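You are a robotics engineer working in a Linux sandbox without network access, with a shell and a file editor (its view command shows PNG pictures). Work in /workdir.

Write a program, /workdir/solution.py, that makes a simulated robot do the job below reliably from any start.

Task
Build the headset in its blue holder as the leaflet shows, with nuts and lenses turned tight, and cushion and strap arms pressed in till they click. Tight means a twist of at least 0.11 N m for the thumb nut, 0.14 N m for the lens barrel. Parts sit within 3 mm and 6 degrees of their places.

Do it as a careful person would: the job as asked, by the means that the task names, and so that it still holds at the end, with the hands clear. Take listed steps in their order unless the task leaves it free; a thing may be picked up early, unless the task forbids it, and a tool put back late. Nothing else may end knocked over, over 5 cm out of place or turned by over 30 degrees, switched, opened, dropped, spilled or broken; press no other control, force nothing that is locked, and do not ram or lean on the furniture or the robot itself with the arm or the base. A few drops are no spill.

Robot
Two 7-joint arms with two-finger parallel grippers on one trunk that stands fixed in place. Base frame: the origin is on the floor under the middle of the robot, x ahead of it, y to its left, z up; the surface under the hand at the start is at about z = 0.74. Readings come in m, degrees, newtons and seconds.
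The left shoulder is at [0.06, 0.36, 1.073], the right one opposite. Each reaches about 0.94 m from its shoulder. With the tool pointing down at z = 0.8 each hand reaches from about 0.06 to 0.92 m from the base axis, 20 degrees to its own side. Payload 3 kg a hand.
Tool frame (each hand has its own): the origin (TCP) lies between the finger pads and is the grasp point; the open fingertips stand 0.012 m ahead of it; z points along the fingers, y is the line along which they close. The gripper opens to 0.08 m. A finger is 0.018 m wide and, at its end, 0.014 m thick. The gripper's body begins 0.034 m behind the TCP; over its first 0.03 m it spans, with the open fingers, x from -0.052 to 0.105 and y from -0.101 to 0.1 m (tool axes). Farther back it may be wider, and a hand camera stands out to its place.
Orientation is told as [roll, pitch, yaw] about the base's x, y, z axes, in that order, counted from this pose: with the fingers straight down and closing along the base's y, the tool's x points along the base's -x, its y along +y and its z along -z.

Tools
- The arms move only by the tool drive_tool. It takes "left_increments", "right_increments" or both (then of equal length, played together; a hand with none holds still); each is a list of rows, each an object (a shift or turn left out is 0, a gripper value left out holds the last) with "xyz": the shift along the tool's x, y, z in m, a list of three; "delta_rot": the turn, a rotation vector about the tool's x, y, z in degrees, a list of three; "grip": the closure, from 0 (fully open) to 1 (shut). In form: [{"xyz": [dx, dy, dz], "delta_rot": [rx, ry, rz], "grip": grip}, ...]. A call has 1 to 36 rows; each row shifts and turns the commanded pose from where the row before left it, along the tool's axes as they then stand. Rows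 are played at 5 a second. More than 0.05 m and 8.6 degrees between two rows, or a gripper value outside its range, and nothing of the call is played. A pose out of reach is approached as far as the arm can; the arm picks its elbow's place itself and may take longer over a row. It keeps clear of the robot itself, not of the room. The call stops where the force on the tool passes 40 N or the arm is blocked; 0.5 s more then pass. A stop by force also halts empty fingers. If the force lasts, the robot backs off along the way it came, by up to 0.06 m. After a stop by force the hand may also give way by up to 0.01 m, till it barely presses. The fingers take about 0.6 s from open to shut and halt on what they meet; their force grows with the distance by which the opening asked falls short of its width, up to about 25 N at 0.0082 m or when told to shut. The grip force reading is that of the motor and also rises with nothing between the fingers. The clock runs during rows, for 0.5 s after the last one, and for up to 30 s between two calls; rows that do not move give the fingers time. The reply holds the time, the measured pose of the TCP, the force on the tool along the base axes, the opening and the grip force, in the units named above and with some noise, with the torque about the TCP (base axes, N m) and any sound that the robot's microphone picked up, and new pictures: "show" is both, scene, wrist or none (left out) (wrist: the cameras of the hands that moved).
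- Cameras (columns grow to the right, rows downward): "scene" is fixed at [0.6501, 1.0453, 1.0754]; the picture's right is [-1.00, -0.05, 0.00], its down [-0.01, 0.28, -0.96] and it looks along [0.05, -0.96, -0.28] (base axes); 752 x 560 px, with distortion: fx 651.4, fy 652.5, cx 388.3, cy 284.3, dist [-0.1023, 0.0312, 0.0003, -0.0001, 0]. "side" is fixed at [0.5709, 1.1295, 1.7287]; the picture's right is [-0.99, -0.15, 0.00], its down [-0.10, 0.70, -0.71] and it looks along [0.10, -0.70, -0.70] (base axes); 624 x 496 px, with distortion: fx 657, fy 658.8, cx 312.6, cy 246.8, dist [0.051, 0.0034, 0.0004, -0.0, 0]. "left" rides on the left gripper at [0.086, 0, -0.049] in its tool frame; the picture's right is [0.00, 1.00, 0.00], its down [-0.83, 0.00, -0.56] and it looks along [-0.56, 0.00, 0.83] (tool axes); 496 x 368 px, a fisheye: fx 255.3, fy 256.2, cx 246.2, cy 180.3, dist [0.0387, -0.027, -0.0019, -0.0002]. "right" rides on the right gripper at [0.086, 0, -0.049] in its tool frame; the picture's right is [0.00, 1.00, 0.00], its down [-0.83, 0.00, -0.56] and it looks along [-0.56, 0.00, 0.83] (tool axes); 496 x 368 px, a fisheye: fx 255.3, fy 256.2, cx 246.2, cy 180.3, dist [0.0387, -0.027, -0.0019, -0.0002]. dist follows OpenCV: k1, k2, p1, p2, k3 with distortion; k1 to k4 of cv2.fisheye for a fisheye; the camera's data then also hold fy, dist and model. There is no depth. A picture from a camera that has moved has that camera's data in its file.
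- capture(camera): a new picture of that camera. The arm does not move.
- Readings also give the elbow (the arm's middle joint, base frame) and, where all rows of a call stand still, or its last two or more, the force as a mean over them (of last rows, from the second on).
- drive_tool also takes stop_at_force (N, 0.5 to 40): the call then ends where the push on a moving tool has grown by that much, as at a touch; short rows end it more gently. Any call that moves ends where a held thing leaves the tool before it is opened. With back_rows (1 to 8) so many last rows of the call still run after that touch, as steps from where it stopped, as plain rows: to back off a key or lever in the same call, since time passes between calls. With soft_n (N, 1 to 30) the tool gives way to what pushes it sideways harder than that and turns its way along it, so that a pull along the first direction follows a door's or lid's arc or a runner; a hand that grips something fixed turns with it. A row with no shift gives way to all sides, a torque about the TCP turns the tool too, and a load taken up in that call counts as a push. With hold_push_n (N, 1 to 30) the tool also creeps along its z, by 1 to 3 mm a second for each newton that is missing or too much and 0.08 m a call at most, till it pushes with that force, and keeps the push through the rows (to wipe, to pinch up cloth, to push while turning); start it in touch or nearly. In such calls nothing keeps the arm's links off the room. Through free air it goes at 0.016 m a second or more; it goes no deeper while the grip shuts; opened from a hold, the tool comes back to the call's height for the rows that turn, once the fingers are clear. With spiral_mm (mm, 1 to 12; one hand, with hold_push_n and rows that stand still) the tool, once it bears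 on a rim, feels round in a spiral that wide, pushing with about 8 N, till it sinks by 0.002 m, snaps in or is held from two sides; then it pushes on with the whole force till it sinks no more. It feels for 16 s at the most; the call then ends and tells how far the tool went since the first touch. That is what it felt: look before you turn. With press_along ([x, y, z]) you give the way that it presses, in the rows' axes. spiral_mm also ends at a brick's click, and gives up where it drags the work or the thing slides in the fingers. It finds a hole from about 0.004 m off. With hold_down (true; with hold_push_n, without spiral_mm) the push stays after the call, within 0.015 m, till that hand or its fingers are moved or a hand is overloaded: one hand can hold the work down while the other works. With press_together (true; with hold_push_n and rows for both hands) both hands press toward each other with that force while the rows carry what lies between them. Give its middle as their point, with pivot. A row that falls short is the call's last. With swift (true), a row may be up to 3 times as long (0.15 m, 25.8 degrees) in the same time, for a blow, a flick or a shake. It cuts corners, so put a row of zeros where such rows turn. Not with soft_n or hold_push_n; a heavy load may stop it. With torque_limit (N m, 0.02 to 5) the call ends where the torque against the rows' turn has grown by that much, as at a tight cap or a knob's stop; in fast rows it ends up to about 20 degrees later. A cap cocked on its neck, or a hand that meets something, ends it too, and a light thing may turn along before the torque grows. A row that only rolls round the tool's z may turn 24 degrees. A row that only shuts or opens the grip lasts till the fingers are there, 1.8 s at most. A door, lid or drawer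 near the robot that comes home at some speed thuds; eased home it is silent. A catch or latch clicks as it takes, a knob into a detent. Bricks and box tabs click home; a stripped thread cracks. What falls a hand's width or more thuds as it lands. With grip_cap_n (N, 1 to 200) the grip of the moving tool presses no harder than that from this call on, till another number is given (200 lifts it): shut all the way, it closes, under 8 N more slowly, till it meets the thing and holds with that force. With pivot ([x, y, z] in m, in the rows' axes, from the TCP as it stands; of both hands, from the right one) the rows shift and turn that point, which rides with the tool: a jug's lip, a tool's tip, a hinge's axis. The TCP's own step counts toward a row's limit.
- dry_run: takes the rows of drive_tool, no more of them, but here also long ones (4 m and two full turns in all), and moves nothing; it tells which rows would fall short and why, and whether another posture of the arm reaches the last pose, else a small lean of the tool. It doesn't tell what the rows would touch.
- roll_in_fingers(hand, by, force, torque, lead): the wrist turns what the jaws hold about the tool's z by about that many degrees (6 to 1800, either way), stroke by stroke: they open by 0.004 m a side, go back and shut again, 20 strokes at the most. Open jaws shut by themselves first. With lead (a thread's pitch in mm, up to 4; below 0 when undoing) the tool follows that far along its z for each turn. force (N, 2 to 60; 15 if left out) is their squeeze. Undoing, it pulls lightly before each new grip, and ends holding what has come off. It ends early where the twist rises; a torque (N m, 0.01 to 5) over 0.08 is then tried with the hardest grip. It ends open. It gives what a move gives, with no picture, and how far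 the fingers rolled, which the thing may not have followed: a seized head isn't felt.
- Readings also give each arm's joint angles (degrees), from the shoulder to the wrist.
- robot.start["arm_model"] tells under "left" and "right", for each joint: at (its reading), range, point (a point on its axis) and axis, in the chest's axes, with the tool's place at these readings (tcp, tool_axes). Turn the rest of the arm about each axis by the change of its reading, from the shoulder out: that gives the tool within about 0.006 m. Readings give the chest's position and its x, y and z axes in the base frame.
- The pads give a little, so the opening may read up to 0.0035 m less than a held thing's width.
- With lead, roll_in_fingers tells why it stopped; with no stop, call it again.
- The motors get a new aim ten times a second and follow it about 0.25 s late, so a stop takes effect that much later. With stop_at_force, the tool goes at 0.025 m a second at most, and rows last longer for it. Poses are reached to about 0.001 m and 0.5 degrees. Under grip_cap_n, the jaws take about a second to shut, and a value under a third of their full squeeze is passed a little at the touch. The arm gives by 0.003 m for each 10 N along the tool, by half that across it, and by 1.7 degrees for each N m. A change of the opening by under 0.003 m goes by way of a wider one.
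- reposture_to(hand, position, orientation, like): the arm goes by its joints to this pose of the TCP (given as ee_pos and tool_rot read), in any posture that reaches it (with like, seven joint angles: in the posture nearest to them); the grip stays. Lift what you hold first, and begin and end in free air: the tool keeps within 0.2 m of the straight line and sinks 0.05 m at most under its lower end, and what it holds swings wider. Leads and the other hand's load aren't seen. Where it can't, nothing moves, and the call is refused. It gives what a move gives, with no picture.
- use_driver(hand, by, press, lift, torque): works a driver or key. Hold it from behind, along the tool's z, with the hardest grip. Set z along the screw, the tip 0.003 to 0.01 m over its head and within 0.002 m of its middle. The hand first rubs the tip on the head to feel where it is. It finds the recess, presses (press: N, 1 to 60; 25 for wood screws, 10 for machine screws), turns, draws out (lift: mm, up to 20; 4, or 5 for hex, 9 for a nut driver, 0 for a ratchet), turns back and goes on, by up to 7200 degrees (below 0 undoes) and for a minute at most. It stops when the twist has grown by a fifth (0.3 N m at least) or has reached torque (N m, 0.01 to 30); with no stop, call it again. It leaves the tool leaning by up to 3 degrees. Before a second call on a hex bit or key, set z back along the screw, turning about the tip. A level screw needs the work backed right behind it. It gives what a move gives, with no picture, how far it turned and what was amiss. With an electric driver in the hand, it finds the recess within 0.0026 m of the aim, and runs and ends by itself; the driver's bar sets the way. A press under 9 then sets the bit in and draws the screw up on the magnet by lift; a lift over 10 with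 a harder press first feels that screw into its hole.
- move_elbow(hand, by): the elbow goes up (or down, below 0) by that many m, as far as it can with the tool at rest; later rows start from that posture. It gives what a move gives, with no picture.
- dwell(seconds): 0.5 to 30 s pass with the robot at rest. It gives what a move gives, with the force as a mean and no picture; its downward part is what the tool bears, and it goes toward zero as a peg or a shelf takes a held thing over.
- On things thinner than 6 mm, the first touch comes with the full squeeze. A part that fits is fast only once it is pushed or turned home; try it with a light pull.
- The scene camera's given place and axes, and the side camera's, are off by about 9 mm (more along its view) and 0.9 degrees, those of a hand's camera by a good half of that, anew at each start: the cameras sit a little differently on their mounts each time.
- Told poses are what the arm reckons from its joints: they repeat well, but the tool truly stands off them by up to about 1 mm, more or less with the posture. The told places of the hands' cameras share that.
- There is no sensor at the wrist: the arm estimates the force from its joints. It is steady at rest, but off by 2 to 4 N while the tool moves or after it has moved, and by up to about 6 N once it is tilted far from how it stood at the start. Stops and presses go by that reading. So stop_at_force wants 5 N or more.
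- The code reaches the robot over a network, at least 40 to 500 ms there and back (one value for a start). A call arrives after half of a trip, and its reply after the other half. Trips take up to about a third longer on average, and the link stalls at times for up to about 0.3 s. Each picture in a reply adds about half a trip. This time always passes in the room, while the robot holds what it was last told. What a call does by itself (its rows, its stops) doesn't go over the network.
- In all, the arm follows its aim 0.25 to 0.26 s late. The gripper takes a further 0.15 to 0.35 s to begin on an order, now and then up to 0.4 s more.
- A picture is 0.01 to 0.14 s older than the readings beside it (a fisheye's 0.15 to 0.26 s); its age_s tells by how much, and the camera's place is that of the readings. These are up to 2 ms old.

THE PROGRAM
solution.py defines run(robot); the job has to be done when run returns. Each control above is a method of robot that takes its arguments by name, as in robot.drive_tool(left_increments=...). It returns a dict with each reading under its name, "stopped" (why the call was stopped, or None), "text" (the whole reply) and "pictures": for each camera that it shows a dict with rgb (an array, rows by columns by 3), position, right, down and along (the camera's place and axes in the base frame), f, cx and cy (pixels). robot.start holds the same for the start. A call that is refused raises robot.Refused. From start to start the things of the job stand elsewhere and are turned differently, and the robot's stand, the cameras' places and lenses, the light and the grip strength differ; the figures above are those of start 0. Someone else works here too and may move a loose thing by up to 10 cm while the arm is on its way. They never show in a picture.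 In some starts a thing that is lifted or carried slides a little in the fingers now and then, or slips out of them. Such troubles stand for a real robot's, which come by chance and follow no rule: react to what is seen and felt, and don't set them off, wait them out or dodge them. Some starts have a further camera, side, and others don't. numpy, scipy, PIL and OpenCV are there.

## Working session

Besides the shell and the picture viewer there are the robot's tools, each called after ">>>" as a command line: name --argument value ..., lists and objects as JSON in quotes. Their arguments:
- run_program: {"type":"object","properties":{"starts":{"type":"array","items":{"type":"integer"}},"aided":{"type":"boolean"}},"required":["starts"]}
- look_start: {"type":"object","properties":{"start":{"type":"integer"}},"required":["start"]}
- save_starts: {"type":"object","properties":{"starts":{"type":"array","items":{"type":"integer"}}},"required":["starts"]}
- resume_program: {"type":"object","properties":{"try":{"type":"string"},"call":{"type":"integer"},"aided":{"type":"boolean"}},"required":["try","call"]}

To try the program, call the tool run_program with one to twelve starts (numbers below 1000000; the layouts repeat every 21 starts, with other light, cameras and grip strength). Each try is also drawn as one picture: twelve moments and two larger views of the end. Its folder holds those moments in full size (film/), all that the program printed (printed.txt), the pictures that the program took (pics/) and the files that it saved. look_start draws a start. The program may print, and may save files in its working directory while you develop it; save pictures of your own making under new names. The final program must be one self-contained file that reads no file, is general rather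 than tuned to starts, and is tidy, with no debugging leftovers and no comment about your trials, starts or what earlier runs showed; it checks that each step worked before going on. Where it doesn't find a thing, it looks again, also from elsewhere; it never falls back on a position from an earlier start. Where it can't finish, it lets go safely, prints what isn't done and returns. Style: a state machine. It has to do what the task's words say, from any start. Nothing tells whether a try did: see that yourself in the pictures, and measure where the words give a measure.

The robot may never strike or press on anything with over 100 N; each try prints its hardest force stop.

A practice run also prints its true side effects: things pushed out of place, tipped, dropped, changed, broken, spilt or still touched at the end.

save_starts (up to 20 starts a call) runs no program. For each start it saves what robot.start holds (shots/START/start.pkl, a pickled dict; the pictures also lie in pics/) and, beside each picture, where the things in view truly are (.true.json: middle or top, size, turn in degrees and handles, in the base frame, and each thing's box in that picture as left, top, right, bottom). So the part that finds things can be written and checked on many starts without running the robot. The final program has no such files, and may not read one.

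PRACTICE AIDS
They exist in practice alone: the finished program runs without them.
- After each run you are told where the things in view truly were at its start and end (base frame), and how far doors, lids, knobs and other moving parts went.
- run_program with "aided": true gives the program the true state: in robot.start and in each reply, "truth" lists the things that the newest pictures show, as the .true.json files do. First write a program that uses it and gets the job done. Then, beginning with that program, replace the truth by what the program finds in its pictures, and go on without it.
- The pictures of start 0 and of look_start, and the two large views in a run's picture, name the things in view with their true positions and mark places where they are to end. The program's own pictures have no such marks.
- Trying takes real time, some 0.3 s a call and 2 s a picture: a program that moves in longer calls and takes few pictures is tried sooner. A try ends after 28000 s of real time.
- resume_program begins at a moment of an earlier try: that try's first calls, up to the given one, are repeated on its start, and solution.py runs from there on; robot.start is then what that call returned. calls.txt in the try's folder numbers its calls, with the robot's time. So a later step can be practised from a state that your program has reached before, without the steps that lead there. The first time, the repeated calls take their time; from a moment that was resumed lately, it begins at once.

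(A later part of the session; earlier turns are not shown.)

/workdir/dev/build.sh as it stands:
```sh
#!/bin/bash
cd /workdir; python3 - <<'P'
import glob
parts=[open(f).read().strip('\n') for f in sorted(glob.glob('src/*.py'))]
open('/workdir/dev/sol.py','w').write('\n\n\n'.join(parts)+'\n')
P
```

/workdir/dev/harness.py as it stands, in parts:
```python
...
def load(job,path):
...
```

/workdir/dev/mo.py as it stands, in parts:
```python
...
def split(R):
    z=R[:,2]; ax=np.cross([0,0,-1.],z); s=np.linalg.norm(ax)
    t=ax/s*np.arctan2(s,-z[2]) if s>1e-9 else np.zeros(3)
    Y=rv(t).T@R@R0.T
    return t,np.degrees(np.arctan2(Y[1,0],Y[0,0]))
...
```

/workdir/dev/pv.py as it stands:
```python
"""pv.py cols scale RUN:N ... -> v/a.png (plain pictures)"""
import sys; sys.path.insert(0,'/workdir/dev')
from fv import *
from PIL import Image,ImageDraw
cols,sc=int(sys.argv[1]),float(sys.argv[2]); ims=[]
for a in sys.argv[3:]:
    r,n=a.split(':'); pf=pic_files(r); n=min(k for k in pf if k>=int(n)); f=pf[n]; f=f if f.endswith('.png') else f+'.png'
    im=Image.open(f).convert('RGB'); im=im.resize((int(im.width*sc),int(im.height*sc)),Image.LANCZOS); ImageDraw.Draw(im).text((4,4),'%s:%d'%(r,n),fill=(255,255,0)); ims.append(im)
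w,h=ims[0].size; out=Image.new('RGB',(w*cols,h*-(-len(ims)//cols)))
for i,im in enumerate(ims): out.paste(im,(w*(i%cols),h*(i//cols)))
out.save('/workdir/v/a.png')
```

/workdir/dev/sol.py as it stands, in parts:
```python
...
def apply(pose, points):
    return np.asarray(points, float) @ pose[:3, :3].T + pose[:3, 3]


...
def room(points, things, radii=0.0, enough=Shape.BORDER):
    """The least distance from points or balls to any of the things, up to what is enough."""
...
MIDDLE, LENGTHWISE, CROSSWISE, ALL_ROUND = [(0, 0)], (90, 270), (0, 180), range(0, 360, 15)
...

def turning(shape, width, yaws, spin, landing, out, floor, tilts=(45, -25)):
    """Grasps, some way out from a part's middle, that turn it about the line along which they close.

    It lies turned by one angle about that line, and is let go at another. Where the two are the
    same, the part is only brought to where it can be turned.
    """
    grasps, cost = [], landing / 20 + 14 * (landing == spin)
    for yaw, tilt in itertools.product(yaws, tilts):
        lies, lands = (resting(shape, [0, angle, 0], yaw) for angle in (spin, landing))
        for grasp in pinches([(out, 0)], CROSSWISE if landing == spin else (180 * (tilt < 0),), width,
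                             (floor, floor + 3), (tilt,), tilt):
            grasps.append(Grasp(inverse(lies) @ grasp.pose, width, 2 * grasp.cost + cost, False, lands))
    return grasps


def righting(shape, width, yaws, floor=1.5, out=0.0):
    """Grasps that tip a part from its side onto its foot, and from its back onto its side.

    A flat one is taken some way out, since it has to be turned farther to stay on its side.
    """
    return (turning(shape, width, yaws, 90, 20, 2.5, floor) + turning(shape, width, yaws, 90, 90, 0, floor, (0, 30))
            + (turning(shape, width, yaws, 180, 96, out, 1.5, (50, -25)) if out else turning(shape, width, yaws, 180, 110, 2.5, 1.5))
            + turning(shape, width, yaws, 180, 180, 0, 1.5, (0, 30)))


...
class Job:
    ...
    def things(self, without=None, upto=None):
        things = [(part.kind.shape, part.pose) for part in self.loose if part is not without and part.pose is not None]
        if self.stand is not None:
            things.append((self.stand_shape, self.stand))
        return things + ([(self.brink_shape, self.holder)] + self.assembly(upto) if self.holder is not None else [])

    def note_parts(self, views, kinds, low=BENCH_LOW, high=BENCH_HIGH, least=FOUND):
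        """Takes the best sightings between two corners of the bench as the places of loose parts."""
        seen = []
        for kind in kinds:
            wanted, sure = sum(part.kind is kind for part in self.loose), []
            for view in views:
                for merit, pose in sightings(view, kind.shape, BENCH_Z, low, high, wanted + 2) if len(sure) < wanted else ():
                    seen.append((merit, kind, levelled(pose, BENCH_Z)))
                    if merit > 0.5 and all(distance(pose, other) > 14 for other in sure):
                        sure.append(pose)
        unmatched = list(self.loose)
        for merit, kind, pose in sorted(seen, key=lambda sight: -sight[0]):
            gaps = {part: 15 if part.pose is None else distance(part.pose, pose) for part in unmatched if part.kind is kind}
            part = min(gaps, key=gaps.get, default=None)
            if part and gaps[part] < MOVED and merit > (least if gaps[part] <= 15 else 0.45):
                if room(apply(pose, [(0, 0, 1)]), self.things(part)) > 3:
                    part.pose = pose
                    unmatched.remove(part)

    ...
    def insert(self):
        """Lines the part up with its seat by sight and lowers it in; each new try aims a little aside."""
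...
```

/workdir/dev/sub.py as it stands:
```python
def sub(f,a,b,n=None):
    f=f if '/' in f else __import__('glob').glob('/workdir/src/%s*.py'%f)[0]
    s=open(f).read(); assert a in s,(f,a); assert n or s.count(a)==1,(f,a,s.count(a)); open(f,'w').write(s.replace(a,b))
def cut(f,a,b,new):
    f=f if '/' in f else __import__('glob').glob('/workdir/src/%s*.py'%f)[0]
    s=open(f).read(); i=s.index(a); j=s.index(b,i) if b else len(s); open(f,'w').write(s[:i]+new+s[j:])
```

```bash
cd /workdir && cat dev/sg.sh; dev/sg.sh 53_74 0 130 150 | grep -v "^  #.* [0-9]*r  \[" | head -60
```

```text
#!/bin/bash
# sg.sh RUN from to [width]: compact log between two call numbers
r=${1%%_*}; s=${1#*_}
awk -v a=$2 -v b=$3 '{if(match($0,/^  #[0-9]+/)) n=substr($0,4,RLENGTH-3)+0; else if(match($0,/fit p[0-9]+/)) n=substr($0,RSTART+5,RLENGTH-5)+0; if(n>=a&&n<=b) print}' /workdir/runs/$(printf %03d $((10#$r)))_start$s/log.txt | sed 's/ Tz [-0-9.]* q\(7 [-0-9]*\|\[[^]]*\]\)//; s/^ *//' | grep -v "^CHOOSE" | cut -c1-${4:-150}
FIND_HOLDER @0
seen pNone holder [(0.31, '[768 -12 -90]')]
seen pNone holder [(0.58, '[758 -8 -90]')]
SURVEY @0
#1 5s L 13r  [599.6 660.6 1020.3] [0.0 0.0 0.0] w79.9 F [1.1 -0.7 0.2] 
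#2 8s R 12r  [601.1 -427.6 953.9] [0.1 15.1 0.2] w79.9 F [-0.1 0.4 0.1] 
#4 11s R 10r  [762.5 -357.2 939.2] [0.0 0.1 0.0] w79.9 F [-0.4 -0.1 0.0] 
#6 15s R 13r  [571.5 -146.6 953.1] [-0.1 15.0 0.0] w79.9 F [-1.0 0.8 0.0] 
#8 18s R 11r  [721.2 -8.5 872.5] [0.1 0.1 0.1] w79.9 F [0.3 -0.2 0.2] 
#10 21s R 11r  [756.1 -5.2 823.5] [0.0 0.0 -50.1] w79.9 F [0.6 0.5 -0.9] 
#12 25s R 14r  [723.2 -20.7 872.7] [-0.2 -0.2 19.8] w79.9 F [0.3 0.9 0.2] 
#14 28s R 11r  [756.9 -12.0 823.2] [-0.1 0.2 65.0] w79.9 F [0.7 0.5 -0.8] 
#16 34s R 23r  [760.3 -7.6 877.8] [0.2 15.0 -175.0] w79.9 F [-0.4 -0.4 0.0] 
#18 37s R 14r  [747.0 5.7 821.4] [-0.2 14.6 130.2] w79.9 F [0.4 -0.4 0.4] 
#20 46s R 25r  [597.5 -659.6 1019.8] [0.1 0.0 -0.2] w79.9 F [0.0 -0.3 0.0] 
#21 49s L 12r  [601.6 420.2 953.7] [0.0 14.7 -0.2] w79.9 F [-0.3 -0.8 1.3] 
#23 52s L 10r  [762.8 349.9 939.0] [0.0 0.0 0.0] w79.9 F [0.8 -1.3 0.8] 
#25 56s L 13r  [571.7 140.0 954.1] [0.0 15.0 -0.1] w79.9 F [0.3 -0.8 0.3] 
#27 59s L 11r  [721.7 -0.1 872.4] [0.1 0.2 0.1] w79.9 F [0.5 -0.8 1.3] 
#29 62s L 11r  [756.8 -2.6 823.4] [0.1 0.0 50.0] w79.9 F [1.3 -0.8 1.5] 
#31 66s L 14r  [724.5 13.2 872.8] [0.0 -0.1 -20.1] w79.9 F [2.1 1.2 1.7] 
#33 69s L 11r  [757.6 3.7 822.7] [-0.2 0.0 -64.9] w79.9 F [0.2 -0.8 0.9] 
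#35 75s L 23r  [761.5 -0.2 878.1] [0.1 14.9 174.9] w79.9 F [0.4 -0.2 1.4] 
#37 79s L 14r  [748.2 -13.4 821.4] [0.1 14.8 -130.0] w79.9 F [0.8 1.0 1.1] 
mounts ['[0.67 -2.59 2.44 0.34 0.41 0.21]', '[1.37 3.04 -6.86 -0.11 0.70 0.02]'] holder [760.22 -0.16 740.00 -0.00 -0.00 -90.02]
parts [('module', '[777 289 64]'), ('module', None), ('board', '[623 303 178]'), ('fan', '[594 439 83]'), ('battery', '[681 197 105]'), ('carrier', '[
FIND_LEAFLET @38
#39 108s L 23r  [778.1 -0.6 1028.5] [0.1 -10.0 0.0] w79.9 F [1.2 0.0 1.1] 
seen p40 leaflet [(0.64, '[930 -4 -91]'), (0.33, '[929 -72 -92]')]
leaflet [930.1 -3.8 740.1 0.0 -0.0 -91.3]
APPROACH @40 left camera module <- thumb nut right tilt 30 stage cost 2.1 open 30 [871.8 -60.1 740.0 0.0 0.0] 
#41 114s L 24r  [599.3 659.6 1020.8] [0.3 -0.1 -0.1] w79.9 F [1.7 0.4 -0.6] 
#42 122s R 35r  [871.2 -60.7 808.5] [0.0 30.0 -165.0] w30.3 F [0.5 0.4 0.1] 
fit p43 thumb nut sup 0.69 n62 [0.74 -0.73 -0.02 0.00 0.00 -0.00]
fit p43 thumb nut sup 0.69 n63 [0.73 -0.73 -0.01 -0.00 0.00 -0.00]
PICK @43
#44 124s R 3r  [871.1 -61.8 785.8] [0.0 29.9 -165.0] w30.3 F [-0.1 -0.8 -0.1] 
#45 126s R 7r saf=8.0 [871.7 -61.6 763.9] [0.0 30.0 -165.0] w30.3 F [0.2 -1.1 1.2] 
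#46 127s R 2r  [871.7 -61.7 763.8] [0.0 30.0 -165.0] w14.3 F [0.2 -0.8 1.1] 
fit p47 thumb nut sup 0.78 n41 [0.15 -0.52 -0.01 0.00 -0.00 -0.00]
SET_DOWN @47
#48 132s R 19r  [629.9 -70.3 789.8] pg[0.01 0.80 25.99 -0.10 -0.02 -0.10] w14.3 F [1.1 -1.8 0.3] 
#49 134s R 3r saf=12.0 [629.4 -70.2 782.0] pg[-0.11 0.34 18.19 0.00 0.00 -0.00] w14.3 F [1.0 -1.5 1.4] 
#50 136s R 8r saf=8.0 [629.1 -69.7 764.0] pg[-0.61 0.04 0.19 0.00 0.00 -0.10] w14.3 F [1.5 -0.9 3.6] 
#51 137s R 2r  [629.0 -69.7 764.0] pg[-0.60 -0.10 0.19 -0.10 -0.02 -0.00] w14.3 F [0.9 -1.1 1.3] 
#52 138s R 2r  [628.9 -69.7 763.9] [0.0 29.9 -165.0] w26.2 F [1.2 -1.1 0.7] 
#53 140s R 4r  [628.3 -70.4 809.4] [0.2 30.1 -164.9] w26.2 F [0.8 -0.2 -0.3] 
APPROACH @53 left camera module <- camera module left tilt 30 final cost 1.1 open 30 [776.8 288.7 740.0 64.0 0.0] 
#54 148s R 35r  [599.6 -659.6 1019.9] [0.1 0.0 0.0] w26.2 F [0.8 0.6 -1.1] 
#55 154s L 24r  [776.5 286.6 807.6] [0.3 30.1 -115.5] w30.3 F [1.1 1.2 2.5] 
fit p56 camera module sup 0.68 n75 [1.77 -3.07 -0.05 0.00 -0.00 -0.23]
fit p56 camera module sup 0.67 n74 [1.81 -3.13 -0.02 0.00 -0.00 0.24]
PICK @56
#57 156s L 3r  [780.0 287.7 785.5] [0.2 29.7 -116.1] w30.3 F [0.8 2.1 1.1] 
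#58 158s L 7r saf=8.0 [780.5 287.7 762.5] [-0.1 30.1 -116.2] w30.3 F [0.1 0.2 2.6] 
#59 159s L 2r  [779.4 286.8 762.8] [-0.1 30.1 -116.2] w15.3 F [0.5 0.2 1.9] 
fit p60 camera module sup 0.65 n51 [0.49 -0.16 -0.02 0.00 0.01 -0.14]
CARRY @60
#61 164s L 19r  [723.9 46.9 796.8] pg[0.03 -0.10 21.97 -0.21 -0.09 0.33] w15.3 F [-0.7 1.3 1.3] 
INSERT @61
```

```bash
cd /workdir && dev/sg.sh 53_74 66 165 150 | grep -v "^#[0-9]* [0-9]*s [LR] [0-9]*r  \[" | grep -v "^fit" | head -50; grep -n "BENCH_LOW\b.*=\|BENCH_LOW, BENCH_HIGH *=" src/*.py
```

```text
INSPECT @67
SEARCH @69
seen p71 camera module [(0.39, '[522 101 120]'), (0.16, '[525 104 -1]'), (0.11, '[519 116 1]')]
seen p75 camera module [(0.55, '[522 99 118]'), (0.1, '[531 107 44]')]
SEARCH @96
TUMBLED [99, 101, 103] camera module merit 0.09 FAR [603.8 430.2 757.2] yaw -178 tilt 103
TUMBLED [105, 107, 109] camera module merit 0.03 FAR [761.8 431.7 760.8] yaw 102 tilt 103
TUMBLED [111, 113, 115] camera module merit 0.64 FAR [522.1 98.8 747.8] yaw -154 tilt 0 flat
TUMBLED [118, 120, 122] camera module merit 0.16 FAR [763.7 -380.4 766.2] yaw -43 tilt 134
TUMBLED [124, 126, 128] camera module merit 0.17 FAR [957.0 -377.9 762.7] yaw -4 tilt 0
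TUMBLED [130, 132, 134] camera module merit 0.19 FAR [720.5 31.9 765.1] yaw -117 tilt 48
TUMBLED [136, 138, 140] camera module merit 0.24 FAR [721.1 33.1 774.1] yaw -1 tilt 108
EXAMINE @140
TUMBLED [143, 145, 147] camera module merit 0.54 NEAR [522.0 98.7 747.8] yaw 26 tilt 0 flat
APPROACH @147 right camera module <- camera module left tilt 30 final cost 1.1 open 30 [522.0 98.7 740.0 25.5 0.0] 
PICK @149
#151 622s L 7r saf=8.0 [522.1 98.2 762.2] [0.2 29.9 -63.8] w29.6 F [0.7 -1.4 -0.1] 
CARRY @153
INSERT @154
#157 634s L 9r saf=8.0 [726.3 -47.3 774.4] pg[-0.38 0.31 0.15 0.12 -0.17 -0.27] w15.3 F [-0.6 1.7 3.5] 
INSPECT @160
APPROACH @162 main board <- main board left tilt 20 final cost 0.4 open 30 [622.8 303.5 740.0 178.2 0.0] 
PICK @165
src/40_vision.py:21:BENCH_LOW, BENCH_HIGH = np.array([490.0, -650.0]), np.array([1000.0, 750.0])
src/40_vision.py:330:def sightings(view, shape, z, low=BENCH_LOW, high=BENCH_HIGH, count=3, sigma=LYING, others=(), yaws=None):
src/70_job.py:65:    def note_parts(self, views, kinds, low=BENCH_LOW, high=BENCH_HIGH, least=FOUND):
```

```bash
cd /workdir && cat src/40_vision.py
```

```text
# ---------------------------------------------------------------- seeing

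GAMMA = 2.2
# Colours as logarithms of brightness, red to green and blue to green, all against the bench's:
# where the colour lies when it is dull, where when it glares, and how far it scatters.
COLOURS = {
    'bench': ((-0.5, -0.01, 0.01), (0.2, 0.0, 0.0), (0.12, 0.025, 0.03)),
    'blue': ((-0.6, -0.34, 0.39), (-0.05, -0.2, 0.22), (0.2, 0.05, 0.06)),
    'brass': ((-0.65, 0.25, -1.3), (0.45, 0.06, -0.2), (0.3, 0.05, 0.13)),
    'dark': ((-1.9, -0.04, 0.07), (-0.55, -0.04, 0.07), (0.2, 0.06, 0.07)),
    'foam': ((-0.5, -0.05, 0.09), (-0.05, -0.05, 0.09), (0.15, 0.03, 0.04)),
    'green': ((-0.75, -0.72, -0.28), (-0.25, -0.3, -0.1), (0.25, 0.1, 0.08)),
    'grey': ((-0.15, -0.05, 0.09), (0.25, -0.05, 0.08), (0.12, 0.025, 0.03)),
    'label': ((-0.1, -0.05, 0.08), (0.6, -0.01, 0.02), (0.1, 0.03, 0.04)),
    'navy': ((-1.4, -0.26, 0.6), (-0.5, -0.08, 0.2), (0.3, 0.07, 0.08)),
    'orange': ((-0.45, 0.38, -0.46), (0.1, 0.2, -0.16), (0.22, 0.05, 0.07)),
    'teal': ((-0.85, -0.26, 0.16), (0.1, -0.16, 0.12), (0.2, 0.05, 0.05)),
    'white': ((0.2, -0.03, 0.05), (0.6, 0.0, 0.0), (0.1, 0.04, 0.05)),
}
BENCH_Z = 740.0
BENCH_LOW, BENCH_HIGH = np.array([490.0, -650.0]), np.array([1000.0, 750.0])


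def plane_points(low, high, step, z):
    """A level grid of points, indexed by x and y."""
    x, y = np.meshgrid(np.arange(low[0], high[0], step), np.arange(low[1], high[1], step), indexing='ij')
    return np.stack([x, y, np.full(x.shape, z)], -1)


def gripper_boxes(width):
    """The gripper as boxes in the tool's frame, each a low and a high corner; fingers first."""
    boxes = []
    for side in (-1, 1):
        for half, inner, outer, back, tip in ((9, 0, 14.5, -4, 12), (9.5, 8, 19, -12, -4),
                                              (10, 12, 24, -20, -12), (10.5, 0, 27.5, -34, -20)):
            ys = sorted([side * (width / 2 + inner), side * (width / 2 + outer)])
            boxes.append(((-half, ys[0], back), (half, ys[1], tip)))
    boxes += [((-23, -102, -110), (23, 102, -34)), ((-53, -18, -84), (-23, 18, -43)),
              ((74, -17, -84), (113, 17, -47))]
    return np.array(boxes, float)


class View:
    """A picture of a hand's camera, with where it was taken from and the things known to cover the bench."""

    def __init__(self, picture, tool, mount, width, covers=()):
        self.picture, self.tool, self.width, self.covers = picture, tool, width, covers
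        self.rgb = np.ascontiguousarray(picture['rgb'])
        self.smooth = cv2.GaussianBlur((self.rgb.astype(np.float32) / 255) ** GAMMA, (0, 0), 0.6)
        self.focal = np.array([picture['f'], picture.get('fy', picture['f'])])
        self.centre = np.array([picture['cx'], picture['cy']])
        self.remount(mount)
        self.tones, self.maps = None, {}

    def likeness(self, colour, shade=0.0):
        """A map of how much the picture looks like one of the colours, from 0 to 1; a shade may darken it."""
        if self.tones is None:
            logs = np.log(cv2.GaussianBlur(self.rgb.astype(np.float32), (0, 0), 0.7) + 6)
            tones = np.dstack([logs.mean(-1), logs[..., 0] - logs[..., 1], logs[..., 2] - logs[..., 1]])
            points = plane_points(BENCH_LOW + [20, 170], BENCH_HIGH - [20, 170], 8, BENCH_Z).reshape(-1, 3)
            points = points[self.shows(points, self.covers)]
            points = points[np.argsort(np.linalg.norm(points - self.eye, axis=1))[:2500]]
            bench = self.sample(tones, self.project(points)[None])[0] if len(points) else tones[180]
            self.tones = tones - np.median(bench, 0)
        if (colour, shade) not in self.maps:
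            dull, glaring, scatter = np.array(COLOURS[colour], np.float32)
            off, span = (self.tones - dull) / scatter, (glaring - dull) / scatter
            off -= np.clip(off @ span / (span @ span), 0, 1)[..., None] * span
            off[..., 0] -= np.clip(off[..., 0], -shade / scatter[0], 0)
            self.maps[colour, shade] = 1 / (1 + np.sum(off * off, -1) / 6) ** 3
        return self.maps[colour, shade]

    def colour_match(self, shape, pose, others=(), fitted=False):
        """How well the colours of a thing at this pose are borne out. A fitted one lies in the hand's shadow."""
        shares, averted = [], pose[2, 2] < 0.5 and unit(apply(inverse(pose), self.eye))[2] < 0.4
        for colour, points in (averted and shape.body or shape.swatches).items():
            if not (fitted and colour == 'bench'):
                points = apply(pose, points)
                values = self.sample(self.likeness(colour, 0.5 * fitted), self.project(points)[None])[0]
                shares.append(np.where(self.shows(points, others), values, 0.25).mean())
        return float(np.prod(shares) ** (1 / len(shares)))

    def slants(self):
        """A blurred map of the edges in the picture, as the products of their normals' parts."""
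        logs = np.log(self.smooth.mean(-1) + 0.01)
        x, y = cv2.Sobel(logs, -1, 1, 0), cv2.Sobel(logs, -1, 0, 1)
        return cv2.GaussianBlur(np.dstack([x * x, 2 * x * y, y * y]) / (x * x + y * y + 1.0)[..., None], (0, 0), 1.8)

    def rough_match(self, shape, axes, origins):
        """For many poses of a thing at once, how well its colours and its edges show, as a logarithm."""
        def pixels(points):
            return self.project(origins[:, None] + points @ axes.transpose(0, 2, 1))

        def colours(swatches):
            return np.mean([np.log(self.sample(self.likeness(colour, 0.3), pixels(np.array(points))).mean(1) + 0.1)
                            for colour, points in swatches.items() if colour != 'bench'], 0)

        eyes = (self.eye - origins)[:, None] @ axes
        match = colours(shape.swatches)
        if shape.body:
            match = np.where(unit(eyes)[:, 0, 2] < 0.4, colours(shape.body), match)
        some = np.random.default_rng(0).choice(len(shape.points), 120, p=shape.weights / shape.weights.sum())
        points, faces = shape.points[some], shape.faces[some]
        facing = np.einsum('npj,pkj->npk', eyes - points, faces)
        seen, there = (facing[..., 0] >= 0) & (facing[..., 1] <= 0), pixels(points)
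        x, y = np.moveaxis(unit(pixels(points + shape.tangents[some]) - there), -1, 0)
        edges = np.sum(self.sample(self.slants, there) * np.dstack([y * y, -x * y, x * x]), -1)
        return match + np.log(np.sum(edges * seen, 1) / (seen.sum(1) + 1) + 0.05)

    def remount(self, mount):
        self.mount = mount
        self.camera = self.tool @ mount
        self.eye = self.camera[:3, 3]

    def project(self, points):
        q = (points - self.eye) @ self.camera[:3, :3]
        r = np.maximum(np.hypot(q[..., 0], q[..., 1]), 1e-9)
        angle = np.minimum(np.arctan2(r, q[..., 2]), 1.35)
        k, square = self.picture['dist'], angle * angle
        bent = angle * (1 + square * (k[0] + square * (k[1] + square * (k[2] + square * k[3]))))
        return q[..., :2] * (bent / r)[..., None] * self.focal + self.centre

    def sample(self, image, pixels):
        pixels = pixels.astype(np.float32)
        return cv2.remap(image, pixels[..., 0], pixels[..., 1], cv2.INTER_LINEAR, borderMode=cv2.BORDER_REPLICATE)

    def shows(self, points, things=()):
        """Which points are in the picture and hidden neither by the gripper nor by the things."""
        pixels = self.project(points)
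        seen = np.all((pixels > 5) & (pixels < np.array(self.rgb.shape[1::-1]) - 6), -1)
        seen &= np.linalg.norm((pixels - self.centre) / self.focal, axis=-1) < 1.0
        eye = self.mount[:3, 3]
        way = apply(inverse(self.tool), points) - eye
        way = np.where(np.abs(way) < 1e-6, 1e-6, way)
        for low, high in gripper_boxes(self.width)[:9]:
            a, b = (low - 1.2 - eye) / way, (high + 1.2 - eye) / way
            enter, leave = np.minimum(a, b).max(-1), np.maximum(a, b).min(-1)
            seen &= ~((enter < leave) & (enter < 1) & (leave > 0))
        for shape, pose in things:
            back = inverse(pose)
            seen[seen] = ~shape.hides(apply(back, points[seen]), apply(back, self.eye))
        return seen

    def edges(self, things, others=()):
        """The edge samples of the things that are in view: points, tangents, signs, weights."""
        found = []
        for shape, pose in things:
            to_eye = apply(inverse(pose), self.eye) - shape.points
            facing = np.einsum('nkj,nj->nk', shape.faces, to_eye)
            keep = (facing[:, 0] >= 0) & (facing[:, 1] <= 0)
            keep &= np.abs(np.sum(unit(to_eye) * shape.tangents, 1)) < 0.96
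            points = apply(pose, shape.points + shape.bulges * unit(np.cross(shape.tangents, to_eye)))
            keep[keep] = self.shows(points[keep], list(things) + list(others))
            found.append(np.c_[points, shape.tangents @ pose[:3, :3].T, shape.signs, shape.weights][keep])
        return np.concatenate(found)

    def profiles(self, edges, reach):
        """The picture's contrast across each edge sample, at every half pixel out to the reach."""
        pixels = self.project(edges[:, :3])
        along = unit(self.project(edges[:, :3] + 0.5 * edges[:, 3:6]) - pixels)
        across = np.c_[along[:, 1], -along[:, 0]]
        steps = np.arange(-reach - 0.5, reach + 0.6, 0.5)
        line = pixels[:, None] + steps[None, :, None] * across[:, None]
        colour = sum(self.sample(self.smooth, line + k * along[:, None]) for k in (-1.2, 0, 1.2)) / 3
        slope = colour[:, 2:] - colour[:, :-2]
        bright = slope.mean(-1)
        hue = np.linalg.norm(slope - bright[..., None], axis=-1)
        sign = edges[:, 6:7]
        contrast = np.where(sign == 0, np.hypot(bright, hue), np.maximum(sign * bright, 0))
        level = colour[:, 1:-1].mean(-1) ** (1 / GAMMA)
        strength = contrast / (contrast + GAMMA * level ** (GAMMA - 1) * (0.004 + 0.025 * level) + 1e-6)
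        return across, contrast, strength

    def measure(self, edges, reach, about):
        """How far each edge sample moves across itself, in pixels, for each motion of a frame; and its profiles."""
        across, contrast, strength = self.profiles(edges, reach)
        points = edges[:, :3]
        pixels = self.project(points)
        gradient = np.stack([np.sum((self.project(points + 0.1 * axis) - pixels) * across, 1) / 0.1
                             for axis in about[:3, :3].T], 1)
        return np.c_[gradient, np.radians(np.cross(apply(inverse(about), points), gradient))], contrast, strength


class Views(list):
    """Several views that serve as one. Each edge sample ends with the number of its view."""

    def edges(self, things, others=()):
        found = [view.edges(things, others) for view in self]
        return np.concatenate([np.c_[edges, np.full(len(edges), number)] for number, edges in enumerate(found)])

    def measure(self, edges, reach, about):
        found = [self[int(number)].measure(edges[edges[:, -1] == number], reach, about) for number in np.unique(edges[:, -1])]
        return [np.concatenate(arrays) for arrays in zip(*found)]

    def colour_match(self, shape, pose, others=(), fitted=False):
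        return float(np.mean([view.colour_match(shape, pose, others, fitted) for view in self]))


def nearest_peaks(contrast, strength):
    """For each profile, the offset in pixels of its best peak near the middle, and its strength."""
    offsets = (np.arange(contrast.shape[1]) - contrast.shape[1] // 2) * 0.5
    peak = (contrast[:, 1:-1] >= contrast[:, :-2]) & (contrast[:, 1:-1] > contrast[:, 2:])
    merit = peak * strength[:, 1:-1] * np.exp(-0.5 * (offsets[1:-1] / 1.6) ** 2)
    best, rows = merit.argmax(1) + 1, np.arange(len(contrast))
    before, at, after = (contrast[rows, best + k] for k in (-1, 0, 1))
    fine = 0.25 * (before - after) / np.minimum(before - 2 * at + after, -1e-6)
    return offsets[best] + np.clip(fine, -0.25, 0.25), strength[rows, best] * (merit.max(1) > 0)


GUESSES = special.ndtri(qmc.Halton(6, seed=0).random(2000).clip(0.01, 0.99)) * 1.2
Fit = collections.namedtuple('Fit', 'change support count information')


def align(view, things, about, sigma, others=(), search=True):
    """The common motion of the things that best lays their edges on those in the picture.

    sigma is the expected shift along and turn about each axis of the frame 'about'. The result's
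    change is that motion in the base frame, its support the share of edges that were found.
    """
    sigma = np.array(sigma, float)
    edges = view.edges(things, others)
    if len(edges) < 8:
        return Fit(np.eye(4), 0.0, 0, np.zeros((6, 6)))

    def moved(six):
        change = about @ motion(six) @ inverse(about)
        return change, np.c_[apply(change, edges[:, :3]), edges[:, 3:6] @ change[:3, :3].T, edges[:, 6:]]

    six = np.zeros(6)
    for scale in (1.0, 0.45, 0.18) if search else ():
        now = moved(six)[1][::max(1, len(edges) // 200)]
        rates, _, strength = view.measure(now, 20, about)
        step = scale * math.sqrt(np.mean(np.sum((rates * sigma) ** 2, 1)))
        strength = ndimage.gaussian_filter1d(strength ** 2, max(0.5, 0.5 * step), axis=1)
        tries = np.r_[np.zeros((1, 6)), GUESSES * sigma * scale]
        cells = np.clip(np.rint(2 * tries @ rates.T).astype(int) + 40, 0, 80)
        merit = strength[np.arange(len(now)), cells] @ now[:, 7] / now[:, 7].sum()
        six = six + tries[np.argmax(merit - 0.002 * np.sum(((six + tries) / sigma) ** 2, 1))]
    if search:
        change = moved(six)[0]
        edges = view.edges([(shape, change @ pose) for shape, pose in things], others)
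        if len(edges) < 8:
            return Fit(np.eye(4), 0.0, 0, np.zeros((6, 6)))
        edges = moved(six_of(inverse(motion(six))))[1]
    for tolerance in 1.5, 1.0, 0.7, 0.5, 0.5:
        change, now = moved(six)
        rates, contrast, strength = view.measure(now, 4, about)
        offsets, strength = nearest_peaks(contrast, strength)
        rates = np.c_[rates, now[:, 6]]
        bloom, extra = 0.0, np.zeros(7)
        for _ in range(3):
            weights = now[:, 7] * strength ** 2 / (1 + ((offsets - rates @ extra) / tolerance) ** 2) ** 2
            weights = weights * 3.0 / (1 + len(now) / 150)
            information = rates.T @ (rates * weights[:, None])
            prior = 1 / np.r_[sigma, 0.3] ** 2
            extra = np.linalg.solve(information + np.diag(prior),
                                    rates.T @ (weights * offsets) - prior * np.r_[six, bloom])
        six = six + extra[:6]
    found = strength * np.exp(-0.5 * ((offsets - rates @ extra) / 0.7) ** 2)
    support = float(np.average(found, weights=now[:, 7]))
    information = information[:6, :6] - np.outer(information[:6, 6], information[6, :6]) / (information[6, 6] + prior[6])
    return Fit(moved(six)[0], support, len(now), information)


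def colour_peaks(view, shape, z, low, high, count, yaws):
    """The upright poses between two corners of the bench where a thing's colours match best."""
    step = 2.0 if shape.radius < 40 else 3.5
    rim = int((shape.radius + 20) / step) + 2
    low, high = np.maximum(low, view.eye[:2] - 520), np.minimum(high, view.eye[:2] + 520)
    if np.any(high - low < 2 * step):
        return []
    cells = plane_points(low - rim * step, high + rim * step, step, z)
    size = np.array(cells.shape[:2]) - 2 * rim
    seen = view.shows(cells[::3, ::3].reshape(-1, 3)).reshape(cells[::3, ::3].shape[:2])
    seen = np.repeat(np.repeat(seen, 3, 0), 3, 1)[:cells.shape[0], :cells.shape[1]]
    layers = {}
    for colour, points in shape.swatches.items():
        for height in {point[2] for point in points}:
            values = view.sample(view.likeness(colour), view.project(cells + [0, 0, height]))
            layers[colour, height] = np.where(seen, values, np.float32(0.15))
    yaws = np.arange(*yaws or (0, max(shape.period, 1)), min(15.0, math.degrees(1.6 * step / shape.radius)))
    best, best_yaw = np.zeros(size, np.float32), np.zeros(size)
    for yaw in yaws:
        match = np.ones(size, np.float32)
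        for colour, points in shape.swatches.items():
            total = np.zeros(size, np.float32)
            for (i, j), point in zip(np.rint(apply(placed(yaw=yaw), points)[:, :2] / step).astype(int) + rim, points):
                total += layers[colour, point[2]][i:i + size[0], j:j + size[1]]
            match *= total / len(points)
        best_yaw[match > best] = yaw
        best = np.maximum(best, match)
    best = cv2.GaussianBlur(best, (0, 0), 0.8) ** (1 / len(shape.swatches))
    peaks = []
    for _ in range(count):
        i, j = np.unravel_index(best.argmax(), size)
        if best[i, j] < 0.3:
            break
        peaks.append(placed(*cells[i + rim, j + rim], best_yaw[i, j]))
        cv2.circle(best, (int(j), int(i)), int(min(shape.radius + 5, 30) / step), 0, -1)
    return peaks


Sighting = collections.namedtuple('Sighting', 'merit pose')
LYING, TUMBLED = (2.5, 2.5, 0.3, 0.1, 0.1, 5.0), (3.0, 3.0, 3.0, 4.0, 4.0, 4.0)


def on_bench(pose):
    """Whether a pose is that of a thing that stands upright on the bare bench."""
    return np.allclose(pose[2], [0, 0, 1, BENCH_Z])


def lying(shape, pose, doubt):
    """How far off a thing that lies at a pose may be, along and about each axis."""
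    swing = min(5.0, math.degrees(doubt / shape.radius))
    if on_bench(pose):
        return doubt, doubt, 0.3, 0.1, 0.1, swing if shape.period else 0.01
    return np.repeat([doubt, swing], 3) / 2


def sighting(view, shape, guess, sigma, others=()):
    """A thing's pose near a guess, and how well its edges and colours bear it out."""
    sigma = np.array(sigma, float)
    sigma[5] = min(sigma[5], math.degrees(sigma[0] / shape.radius)) if shape.period else 0.01
    fit = align(view, [(shape, guess)], guess, sigma, others)
    pose = fit.change @ guess
    return Sighting(fit.support * view.colour_match(shape, pose, others), pose)


def sightings(view, shape, z, low=BENCH_LOW, high=BENCH_HIGH, count=3, sigma=LYING, others=(), yaws=None):
    """Where the picture shows such a thing lying between two corners of the bench, best first."""
    turns = [0] if yaws else {0: [0], 90: [0, 22, 45, 67], 180: [0], 360: [0, 180]}[shape.period]
    found = [max((sighting(view, shape, guess @ placed(yaw=yaw), sigma, others) for yaw in turns),
                 key=lambda seen: seen.merit) for guess in colour_peaks(view, shape, z, low, high, count, yaws)]
    return sorted(found, key=lambda seen: -seen.merit)


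def relief(things):
    """A map of how high the things reach, a cell to two millimetres, without their thin ridges."""
    heights = np.full((800, 600), BENCH_Z, np.float32)
    tops = [[apply(pose, np.c_[ring, np.full(len(ring), high)]) for ring in (outline, *holes)]
            for shape, pose in things for _, high, outline, holes in shape.prisms]
    for rings in sorted(tops, key=lambda rings: rings[0][:, 2].max()):
        cv2.fillPoly(heights, [np.rint(ring[:, :2] / 2 + [0, 400]).astype(np.int32) for ring in rings], rings[0][:, 2].max())
    return cv2.erode(heights, np.ones((3, 3)))


def clues(views, shape, spin, spot, reach, others, loose):
    """The poses near a spot that the views roughly bear out: turned by a spin, and if loose with any lean.

    A guess is the place of the middle, the gap to what lies below, two leans and a turn.
    """
    random, solid = np.random.default_rng(0), solid_points(shape)
    corners = np.r_[solid[spatial.ConvexHull(solid).vertices], solid[::math.ceil(len(solid) / 40)]]
    freedom, heights = np.array([1, 1, loose, loose, loose, 1]), relief(others)
    twins = [apply(pose, shape.middle)[:2] for other, pose in others if other is shape]

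    def ground(points):
        return views[0].sample(heights, points[..., :2] / 2 + [0, 400])

    def poses(guesses):
        lean, yaw = (Rotation.from_rotvec(guesses[:, 3:] * axes, degrees=True) for axes in ((1, 1, 0), UP))
        axes = (lean * yaw).as_matrix() @ turn(spin)
        origins = np.c_[guesses[:, :2] - axes[:, :2] @ shape.middle, np.zeros(len(axes))]
        points = origins[:, None] + corners @ axes.transpose(0, 2, 1)
        origins[:, 2] = (ground(points) - points[..., 2]).max(1) + np.abs(guesses[:, 2])
        return axes, origins

    def merits(guesses):
        axes, origins = poses(guesses)
        match = np.mean([view.rough_match(shape, axes, origins) for view in views], 0)
        taken = sum(np.linalg.norm(guesses[:, :2] - twin, axis=1) < 13 for twin in twins)
        astray = np.sum((guesses[:, :2] - spot[:2]) ** 2, 1) / reach ** 2 + 5 * (ground(guesses[None])[0] < BENCH_Z - 0.5)
        return match - taken - 0.3 * astray - 0.003 * np.abs(guesses[:, 2]) - 0.001 * np.hypot(guesses[:, 3], guesses[:, 4])

    count = round((2000 + 100 * reach) * (1 if loose else 0.3))
    guesses = random.uniform(-1, 1, (count, 6)) * [reach, reach, 1, 60, 60, 180] * freedom + [*spot[:2], 0, 0, 0, 0]
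    guesses[:, 2] = 20 * guesses[:, 2] ** 3
    guesses[:, 3:5] *= random.random((count, 1))
    guesses = guesses[np.argsort(-merits(guesses))]
    for scale in 1, 0.8, 0.6, 0.4, 0.25, 0.12:
        kept = round(scale * count / 30) + 10
        steps = scale * random.normal(size=(kept, 20, 6)) * [6, 6, 3, *[min(20, 500 / shape.radius)] * 3] * freedom
        steps[:, 0] = 0
        tries = guesses[:kept, None] + steps
        found = merits(tries.reshape(-1, 6)).reshape(kept, -1)
        guesses = tries[np.arange(kept), found.argmax(1)][np.argsort(-found.max(1))]
    distinct = []
    for pose in map(frame, *poses(guesses)):
        if all(np.linalg.norm(apply(pose - other, corners), axis=1).mean() > 8 for other in distinct):
            distinct.append(pose)
    return distinct[:6]


def tumbled_sighting(views, shape, spins, spot, reach, others):
    """How a thing lies near a spot, by several views: turned by one of the spins, and maybe leaning on other things.

    Unless its faces differ in colour, the colours only tell where it lies, and the edges how.
    """
    solid, seen, colours = solid_points(shape), [], []
    for spin, loose in itertools.product(spins, (False, True)):
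        for guess in clues(views, shape, spin, spot, reach, others, loose):
            about = frame(np.eye(3), apply(guess, shape.middle))
            fit = align(views, [(shape, guess)], about, TUMBLED if loose else LYING, others)
            pose = (fit.change @ about if loose else levelled(fit.change @ about, about[2, 3])) @ inverse(about) @ guess
            points = apply(pose, solid)
            free, over = room(np.maximum(points, [-np.inf, -np.inf, BENCH_Z + 3]), others), points[:, 2].min() - BENCH_Z
            odd = max(-free / 3.5, -over / 6, min(free, over) / 10, 0.33 * loose)
            astray = math.dist(about[:2, 3], spot[:2]) / reach
            seen.append(Sighting(fit.support / (1 + odd ** 2 + 0.3 * astray ** 2), pose))
            colours.append(views.colour_match(shape, pose, others, True) ** 0.5)
    if not shape.body:
        middles = [apply(pose, shape.middle) for _, pose in seen]
        colours = np.max((spatial.distance.cdist(middles, middles) < 10) * colours, 1)
    merit, pose = max(((merit * colour, pose) for (merit, pose), colour in zip(seen, colours)), key=lambda sight: sight[0])
    flat = levelled(pose, BENCH_Z)
    upright = np.abs(apply(pose - flat, solid)).max() < 4.5 and room(apply(raised(flat, 3), solid), others) > 1
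    return Sighting(merit, flat if upright else pose)
```

```bash
cd /workdir && grep -n "def brink_shape" -A12 src/30_models.py; python3 - <<'E'
import json,glob,numpy as np
xs=[]
for f in glob.glob('/workdir/shots/*/*scene*.true.json')+glob.glob('/workdir/shots/*/pics/*scene*.true.json'):
    T=json.load(open(f)); T=T['things'] if isinstance(T,dict) else T
    h=[t for t in T if 'cover' in t['name']]
    for t in T:
        xs.append((t['centre'][0],t['name'],f.split('/')[3],h and h[0]['centre']))
xs.sort(key=lambda x:x[0]); print(xs[:12])
E
```

```text
230:def brink_shape():
231-    """What lies beyond the edges of the bench, in the holder's frame."""
232-    shape = Shape(1000.0, cell=4.0)
233-    shape.prism(rectangle(0, 50, 1700, 900), -40, -1, [rectangle(0, 80, 1184, 640)])
234-    return shape.finish()
[(0.522, 'camera module', '11', []), (0.522, 'camera module', '32', []), (0.528, 'thumb nut', '17', []), (0.528, 'thumb nut', '38', []), (0.529, 'camera module', '21', []), (0.529, 'camera module', '0', []), (0.535, 'thumb nut', '31', []), (0.535, 'thumb nut', '10', []), (0.537, 'lens barrel', '25', []), (0.537, 'thumb nut', '36', []), (0.537, 'thumb nut', '15', []), (0.537, 'lens barrel', '4', [])]
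```

```bash
cd /workdir && python3 dev/pv.py 2 1.5 53_74:75 53_74:147 2>&1 | tail -3
```

```text
(no output)
```

View /workdir/v/a.png

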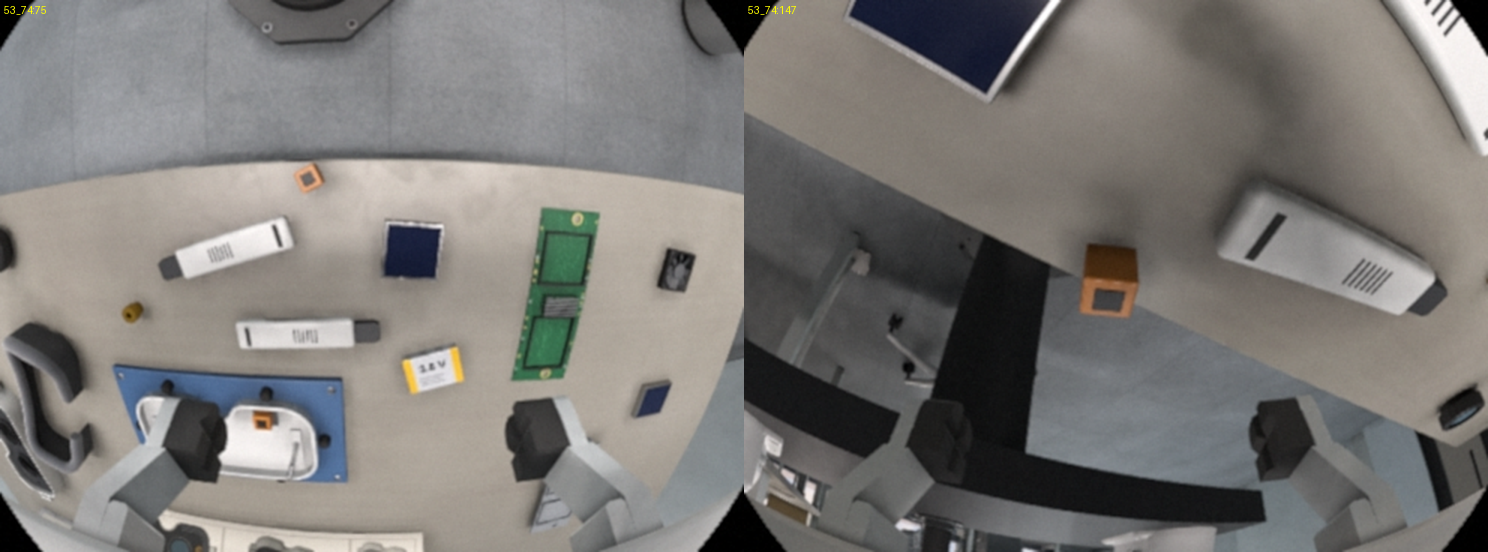

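```bash
cd /workdir && cat > /tmp/e.py <<'E'
import sys; sys.path.insert(0,'/workdir/dev')
from sub import *
sub('70',"room(apply(pose, [(0, 0, 1)]), self.things(part)) > 3","room(apply(pose, [(0, 0, 4)]), self.things(part)) > 3")
sub('35',"def turning(shape, width, yaws, spin, landing, out, floor, tilts=(45, -25)):","def turning(shape, width, yaws, spin, landing, out, floor, tilts=(45, -25), closing=CROSSWISE):")
sub('35',"CROSSWISE if landing == spin else","closing if landing == spin else")
sub('35',"""turning(shape, width, yaws, 90, 90, 0, floor, (0, 30))
""","""turning(shape, width, yaws, 90, 90, 0, floor, (0, 30))
            + turning(shape, shape.height, yaws, 90, 90, 0, floor, (0, 30), LENGTHWISE)
""")
E
python3 /tmp/e.py; dev/build.sh; dev/sg.sh 53_73 180 232 150 | grep -v "^#[0-9]* [0-9]*s [LR] [0-9]*r  \[" | grep -v "fit.*cover"
```

```text
#180 429s R 17r saf=8.0 [767.1 -50.2 802.2] pg[-0.41 -0.19 24.03 0.09 0.33 0.27] w55.0 F [0.0 2.3 -2.2] STOP 7 force
#181 433s R 17r saf=20.0 [767.3 -49.1 800.6] pg[-1.55 -0.00 22.43 -0.00 0.43 -0.30] w55.0 F [0.2 0.9 -2.1] 
#183 437s R 14r saf=8.0 [767.3 -49.6 789.6] pg[-0.90 -0.01 11.42 -0.00 0.03 -0.30] w55.0 F [-0.6 2.7 -1.3] STOP 10 force
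#184 441s R 17r saf=20.0 [767.1 -49.2 789.6] pg[-1.27 -0.14 11.42 0.18 -0.07 0.03] w55.0 F [-4.2 -0.5 2.5] 
#186 444s R 8r saf=8.0 [766.9 -49.2 789.6] pg[-1.27 -0.34 11.42 0.18 -0.07 0.03] w55.0 F [-0.9 1.7 -0.3] STOP 4 force
fit p187 screen carrier sup 0.10 n138 [0.07 0.06 0.26 0.12 0.47 -0.02]
fit p187 screen carrier sup 0.25 n126 [0.72 -0.01 7.31 -0.04 -0.26 -0.11]
fit p187 screen carrier sup 0.19 n191 [-0.32 0.04 1.84 -0.06 -6.03 0.07]
INSERT @188
fit p189 screen carrier sup 0.19 n132 [0.05 -0.09 0.04 -0.01 0.10 0.16]
fit p189 screen carrier sup 0.32 n129 [-0.44 -0.04 -7.00 0.01 5.64 0.23]
fit p189 screen carrier sup 0.30 n131 [-0.50 0.03 -7.09 -0.23 5.71 0.07]
#191 452s R 6r saf=8.0 [768.0 -52.7 823.0] pg[1.22 0.83 45.12 0.40 0.06 0.17] w55.0 F [-1.0 1.2 -0.3] STOP 6 force
fit p192 screen carrier sup 0.43 n130 [-0.26 0.13 -0.03 -0.19 0.01 -0.12]
fit p192 screen carrier sup 0.44 n129 [-0.29 0.09 -0.08 -0.20 0.05 -0.16]
fit p192 screen carrier sup 0.45 n129 [-0.30 0.10 -0.09 -0.20 0.06 -0.14]
INSERT @193
fit p194 screen carrier sup 0.44 n130 [-0.00 0.04 -0.02 -0.03 0.02 0.02]
fit p194 screen carrier sup 0.45 n129 [-0.00 0.06 -0.03 -0.04 0.03 0.02]
fit p194 screen carrier sup 0.45 n129 [-0.00 0.06 -0.03 -0.04 0.03 0.02]
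#196 458s R 6r saf=8.0 [768.1 -49.8 820.7] pg[-1.19 0.65 42.76 -0.01 -0.57 0.07] w55.0 F [-0.3 1.5 4.7] 
fit p197 screen carrier sup 0.46 n126 [0.10 0.02 0.13 -0.07 0.78 -0.04]
fit p197 screen carrier sup 0.46 n126 [0.08 0.03 0.04 -0.06 0.87 -0.03]
fit p197 screen carrier sup 0.17 n150 [0.70 0.01 0.61 -0.03 -5.03 -0.01]
INSERT @198
fit p199 screen carrier sup 0.45 n125 [0.01 -0.00 -0.06 0.02 0.09 0.04]
fit p199 screen carrier sup 0.44 n127 [-0.01 0.02 -0.10 0.02 0.13 0.07]
fit p199 screen carrier sup 0.41 n65 [0.17 0.00 2.15 -0.04 7.94 0.01]
#201 464s R 6r saf=8.0 [766.2 -51.3 817.6] pg[-0.09 -1.20 39.75 0.22 0.17 0.09] w55.0 F [-0.2 2.0 -0.6] 
fit p202 screen carrier sup 0.45 n127 [-0.02 0.01 -0.03 0.01 0.04 0.00]
fit p202 screen carrier sup 0.45 n127 [-0.03 0.01 -0.05 0.01 0.05 0.00]
fit p202 screen carrier sup 0.62 n138 [0.23 0.00 3.61 -0.01 5.06 -0.00]
INSERT @203
fit p204 screen carrier sup 0.48 n214 [-0.03 -0.00 -0.07 -0.01 -0.23 0.00]
fit p204 screen carrier sup 0.49 n213 [-0.04 0.00 -4.70 0.02 2.60 -0.00]
fit p204 screen carrier sup 0.19 n40 [-0.29 0.00 -2.24 -0.04 2.45 0.01]
PUT_BACK @204
SET_DOWN @204
#206 474s R 4r saf=12.0 [629.6 108.1 774.6] pg[0.35 0.16 17.91 0.11 0.20 -0.01] w55.0 F [-1.9 0.5 -0.6] 
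#207 476s R 8r saf=8.0 [630.2 108.9 760.5] pg[-0.38 0.70 3.80 -0.12 -0.01 -0.06] w55.0 F [-2.3 0.6 0.9] STOP 8 force
APPROACH @210 screen carrier <- screen carrier right tilt 0 final cost 0.6 open 70 [630.7 110.5 740.0 -120.1 0.0] 
fit p212 screen carrier sup 0.61 n300 [-0.45 -0.11 -0.14 -0.00 0.00 0.13]
fit p212 screen carrier sup 0.61 n300 [-0.45 -0.11 -0.14 -0.00 0.00 0.13]
PICK @212
#214 487s R 7r saf=8.0 [630.5 110.6 758.4] [0.0 0.1 60.1] w70.2 F [-0.6 -1.2 -0.4] 
fit p216 screen carrier sup 0.52 n281 [0.15 -0.22 0.05 0.00 -0.00 -0.13]
CARRY @216
fit p218 screen carrier sup 0.53 n281 [-0.10 -0.07 0.09 -0.10 0.00 0.03]
fit p218 screen carrier sup 0.54 n281 [-0.11 -0.07 0.11 -0.17 -0.00 0.02]
fit p218 screen carrier sup 0.54 n280 [-0.12 -0.07 0.10 -0.15 -0.00 0.03]
#220 499s R 2r saf=12.0 [767.1 -48.7 831.1] pg[-0.58 0.14 55.14 0.20 0.10 0.08] w55.0 F [-0.5 -0.4 -1.6] 
INSERT @220
fit p221 screen carrier sup 0.57 n281 [-0.03 -0.01 0.05 -0.06 0.04 -0.04]
fit p221 screen carrier sup 0.58 n281 [-0.03 -0.00 0.07 -0.11 0.03 -0.05]
fit p221 screen carrier sup 0.57 n280 [-0.03 -0.00 0.06 -0.10 0.03 -0.04]
#223 503s R 6r saf=8.0 [766.3 -50.4 816.0] pg[1.15 -0.86 40.09 -0.44 0.06 0.04] w55.0 F [-0.8 0.6 -1.7] 
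fit p224 screen carrier sup 0.58 n281 [0.01 0.01 0.01 -0.02 -0.01 0.01]
fit p224 screen carrier sup 0.58 n281 [0.01 0.01 0.01 -0.04 -0.02 0.01]
fit p224 screen carrier sup 0.58 n281 [0.01 0.01 0.01 -0.04 -0.02 0.01]
#225 508s R 23r saf=8.0 [766.1 -50.2 776.3] pg[0.97 -0.87 0.40 0.19 -0.02 -0.05] w55.0 F [-0.3 -0.7 1.6] 
fit p226 screen carrier sup 0.55 n275 [-0.03 0.06 0.08 0.01 -0.03 0.07]
fit p226 screen carrier sup 0.56 n274 [-0.04 0.05 0.10 0.01 -0.03 0.07]
fit p226 screen carrier sup 0.56 n273 [-0.05 0.05 0.10 0.00 -0.03 0.07]
INSPECT @228
fit p230 screen carrier sup 0.60 n293 [0.18 -0.10 0.39 -0.01 -0.01 0.07]
fit p230 screen carrier sup 0.60 n293 [0.25 -0.08 0.56 -0.12 -0.11 0.09]
APPROACH @230 left eye screen <- eye screen right tilt 10 final cost 1.7 open 58 [570.0 238.6 740.0 -8.9 0.0] 
fit p232 eye screen sup 0.54 n153 [0.37 -0.50 -0.08 0.02 0.00 -0.42]
fit p232 eye screen sup 0.54 n153 [0.37 -0.52 -0.07 0.02 0.00 -0.43]
PICK @232
```

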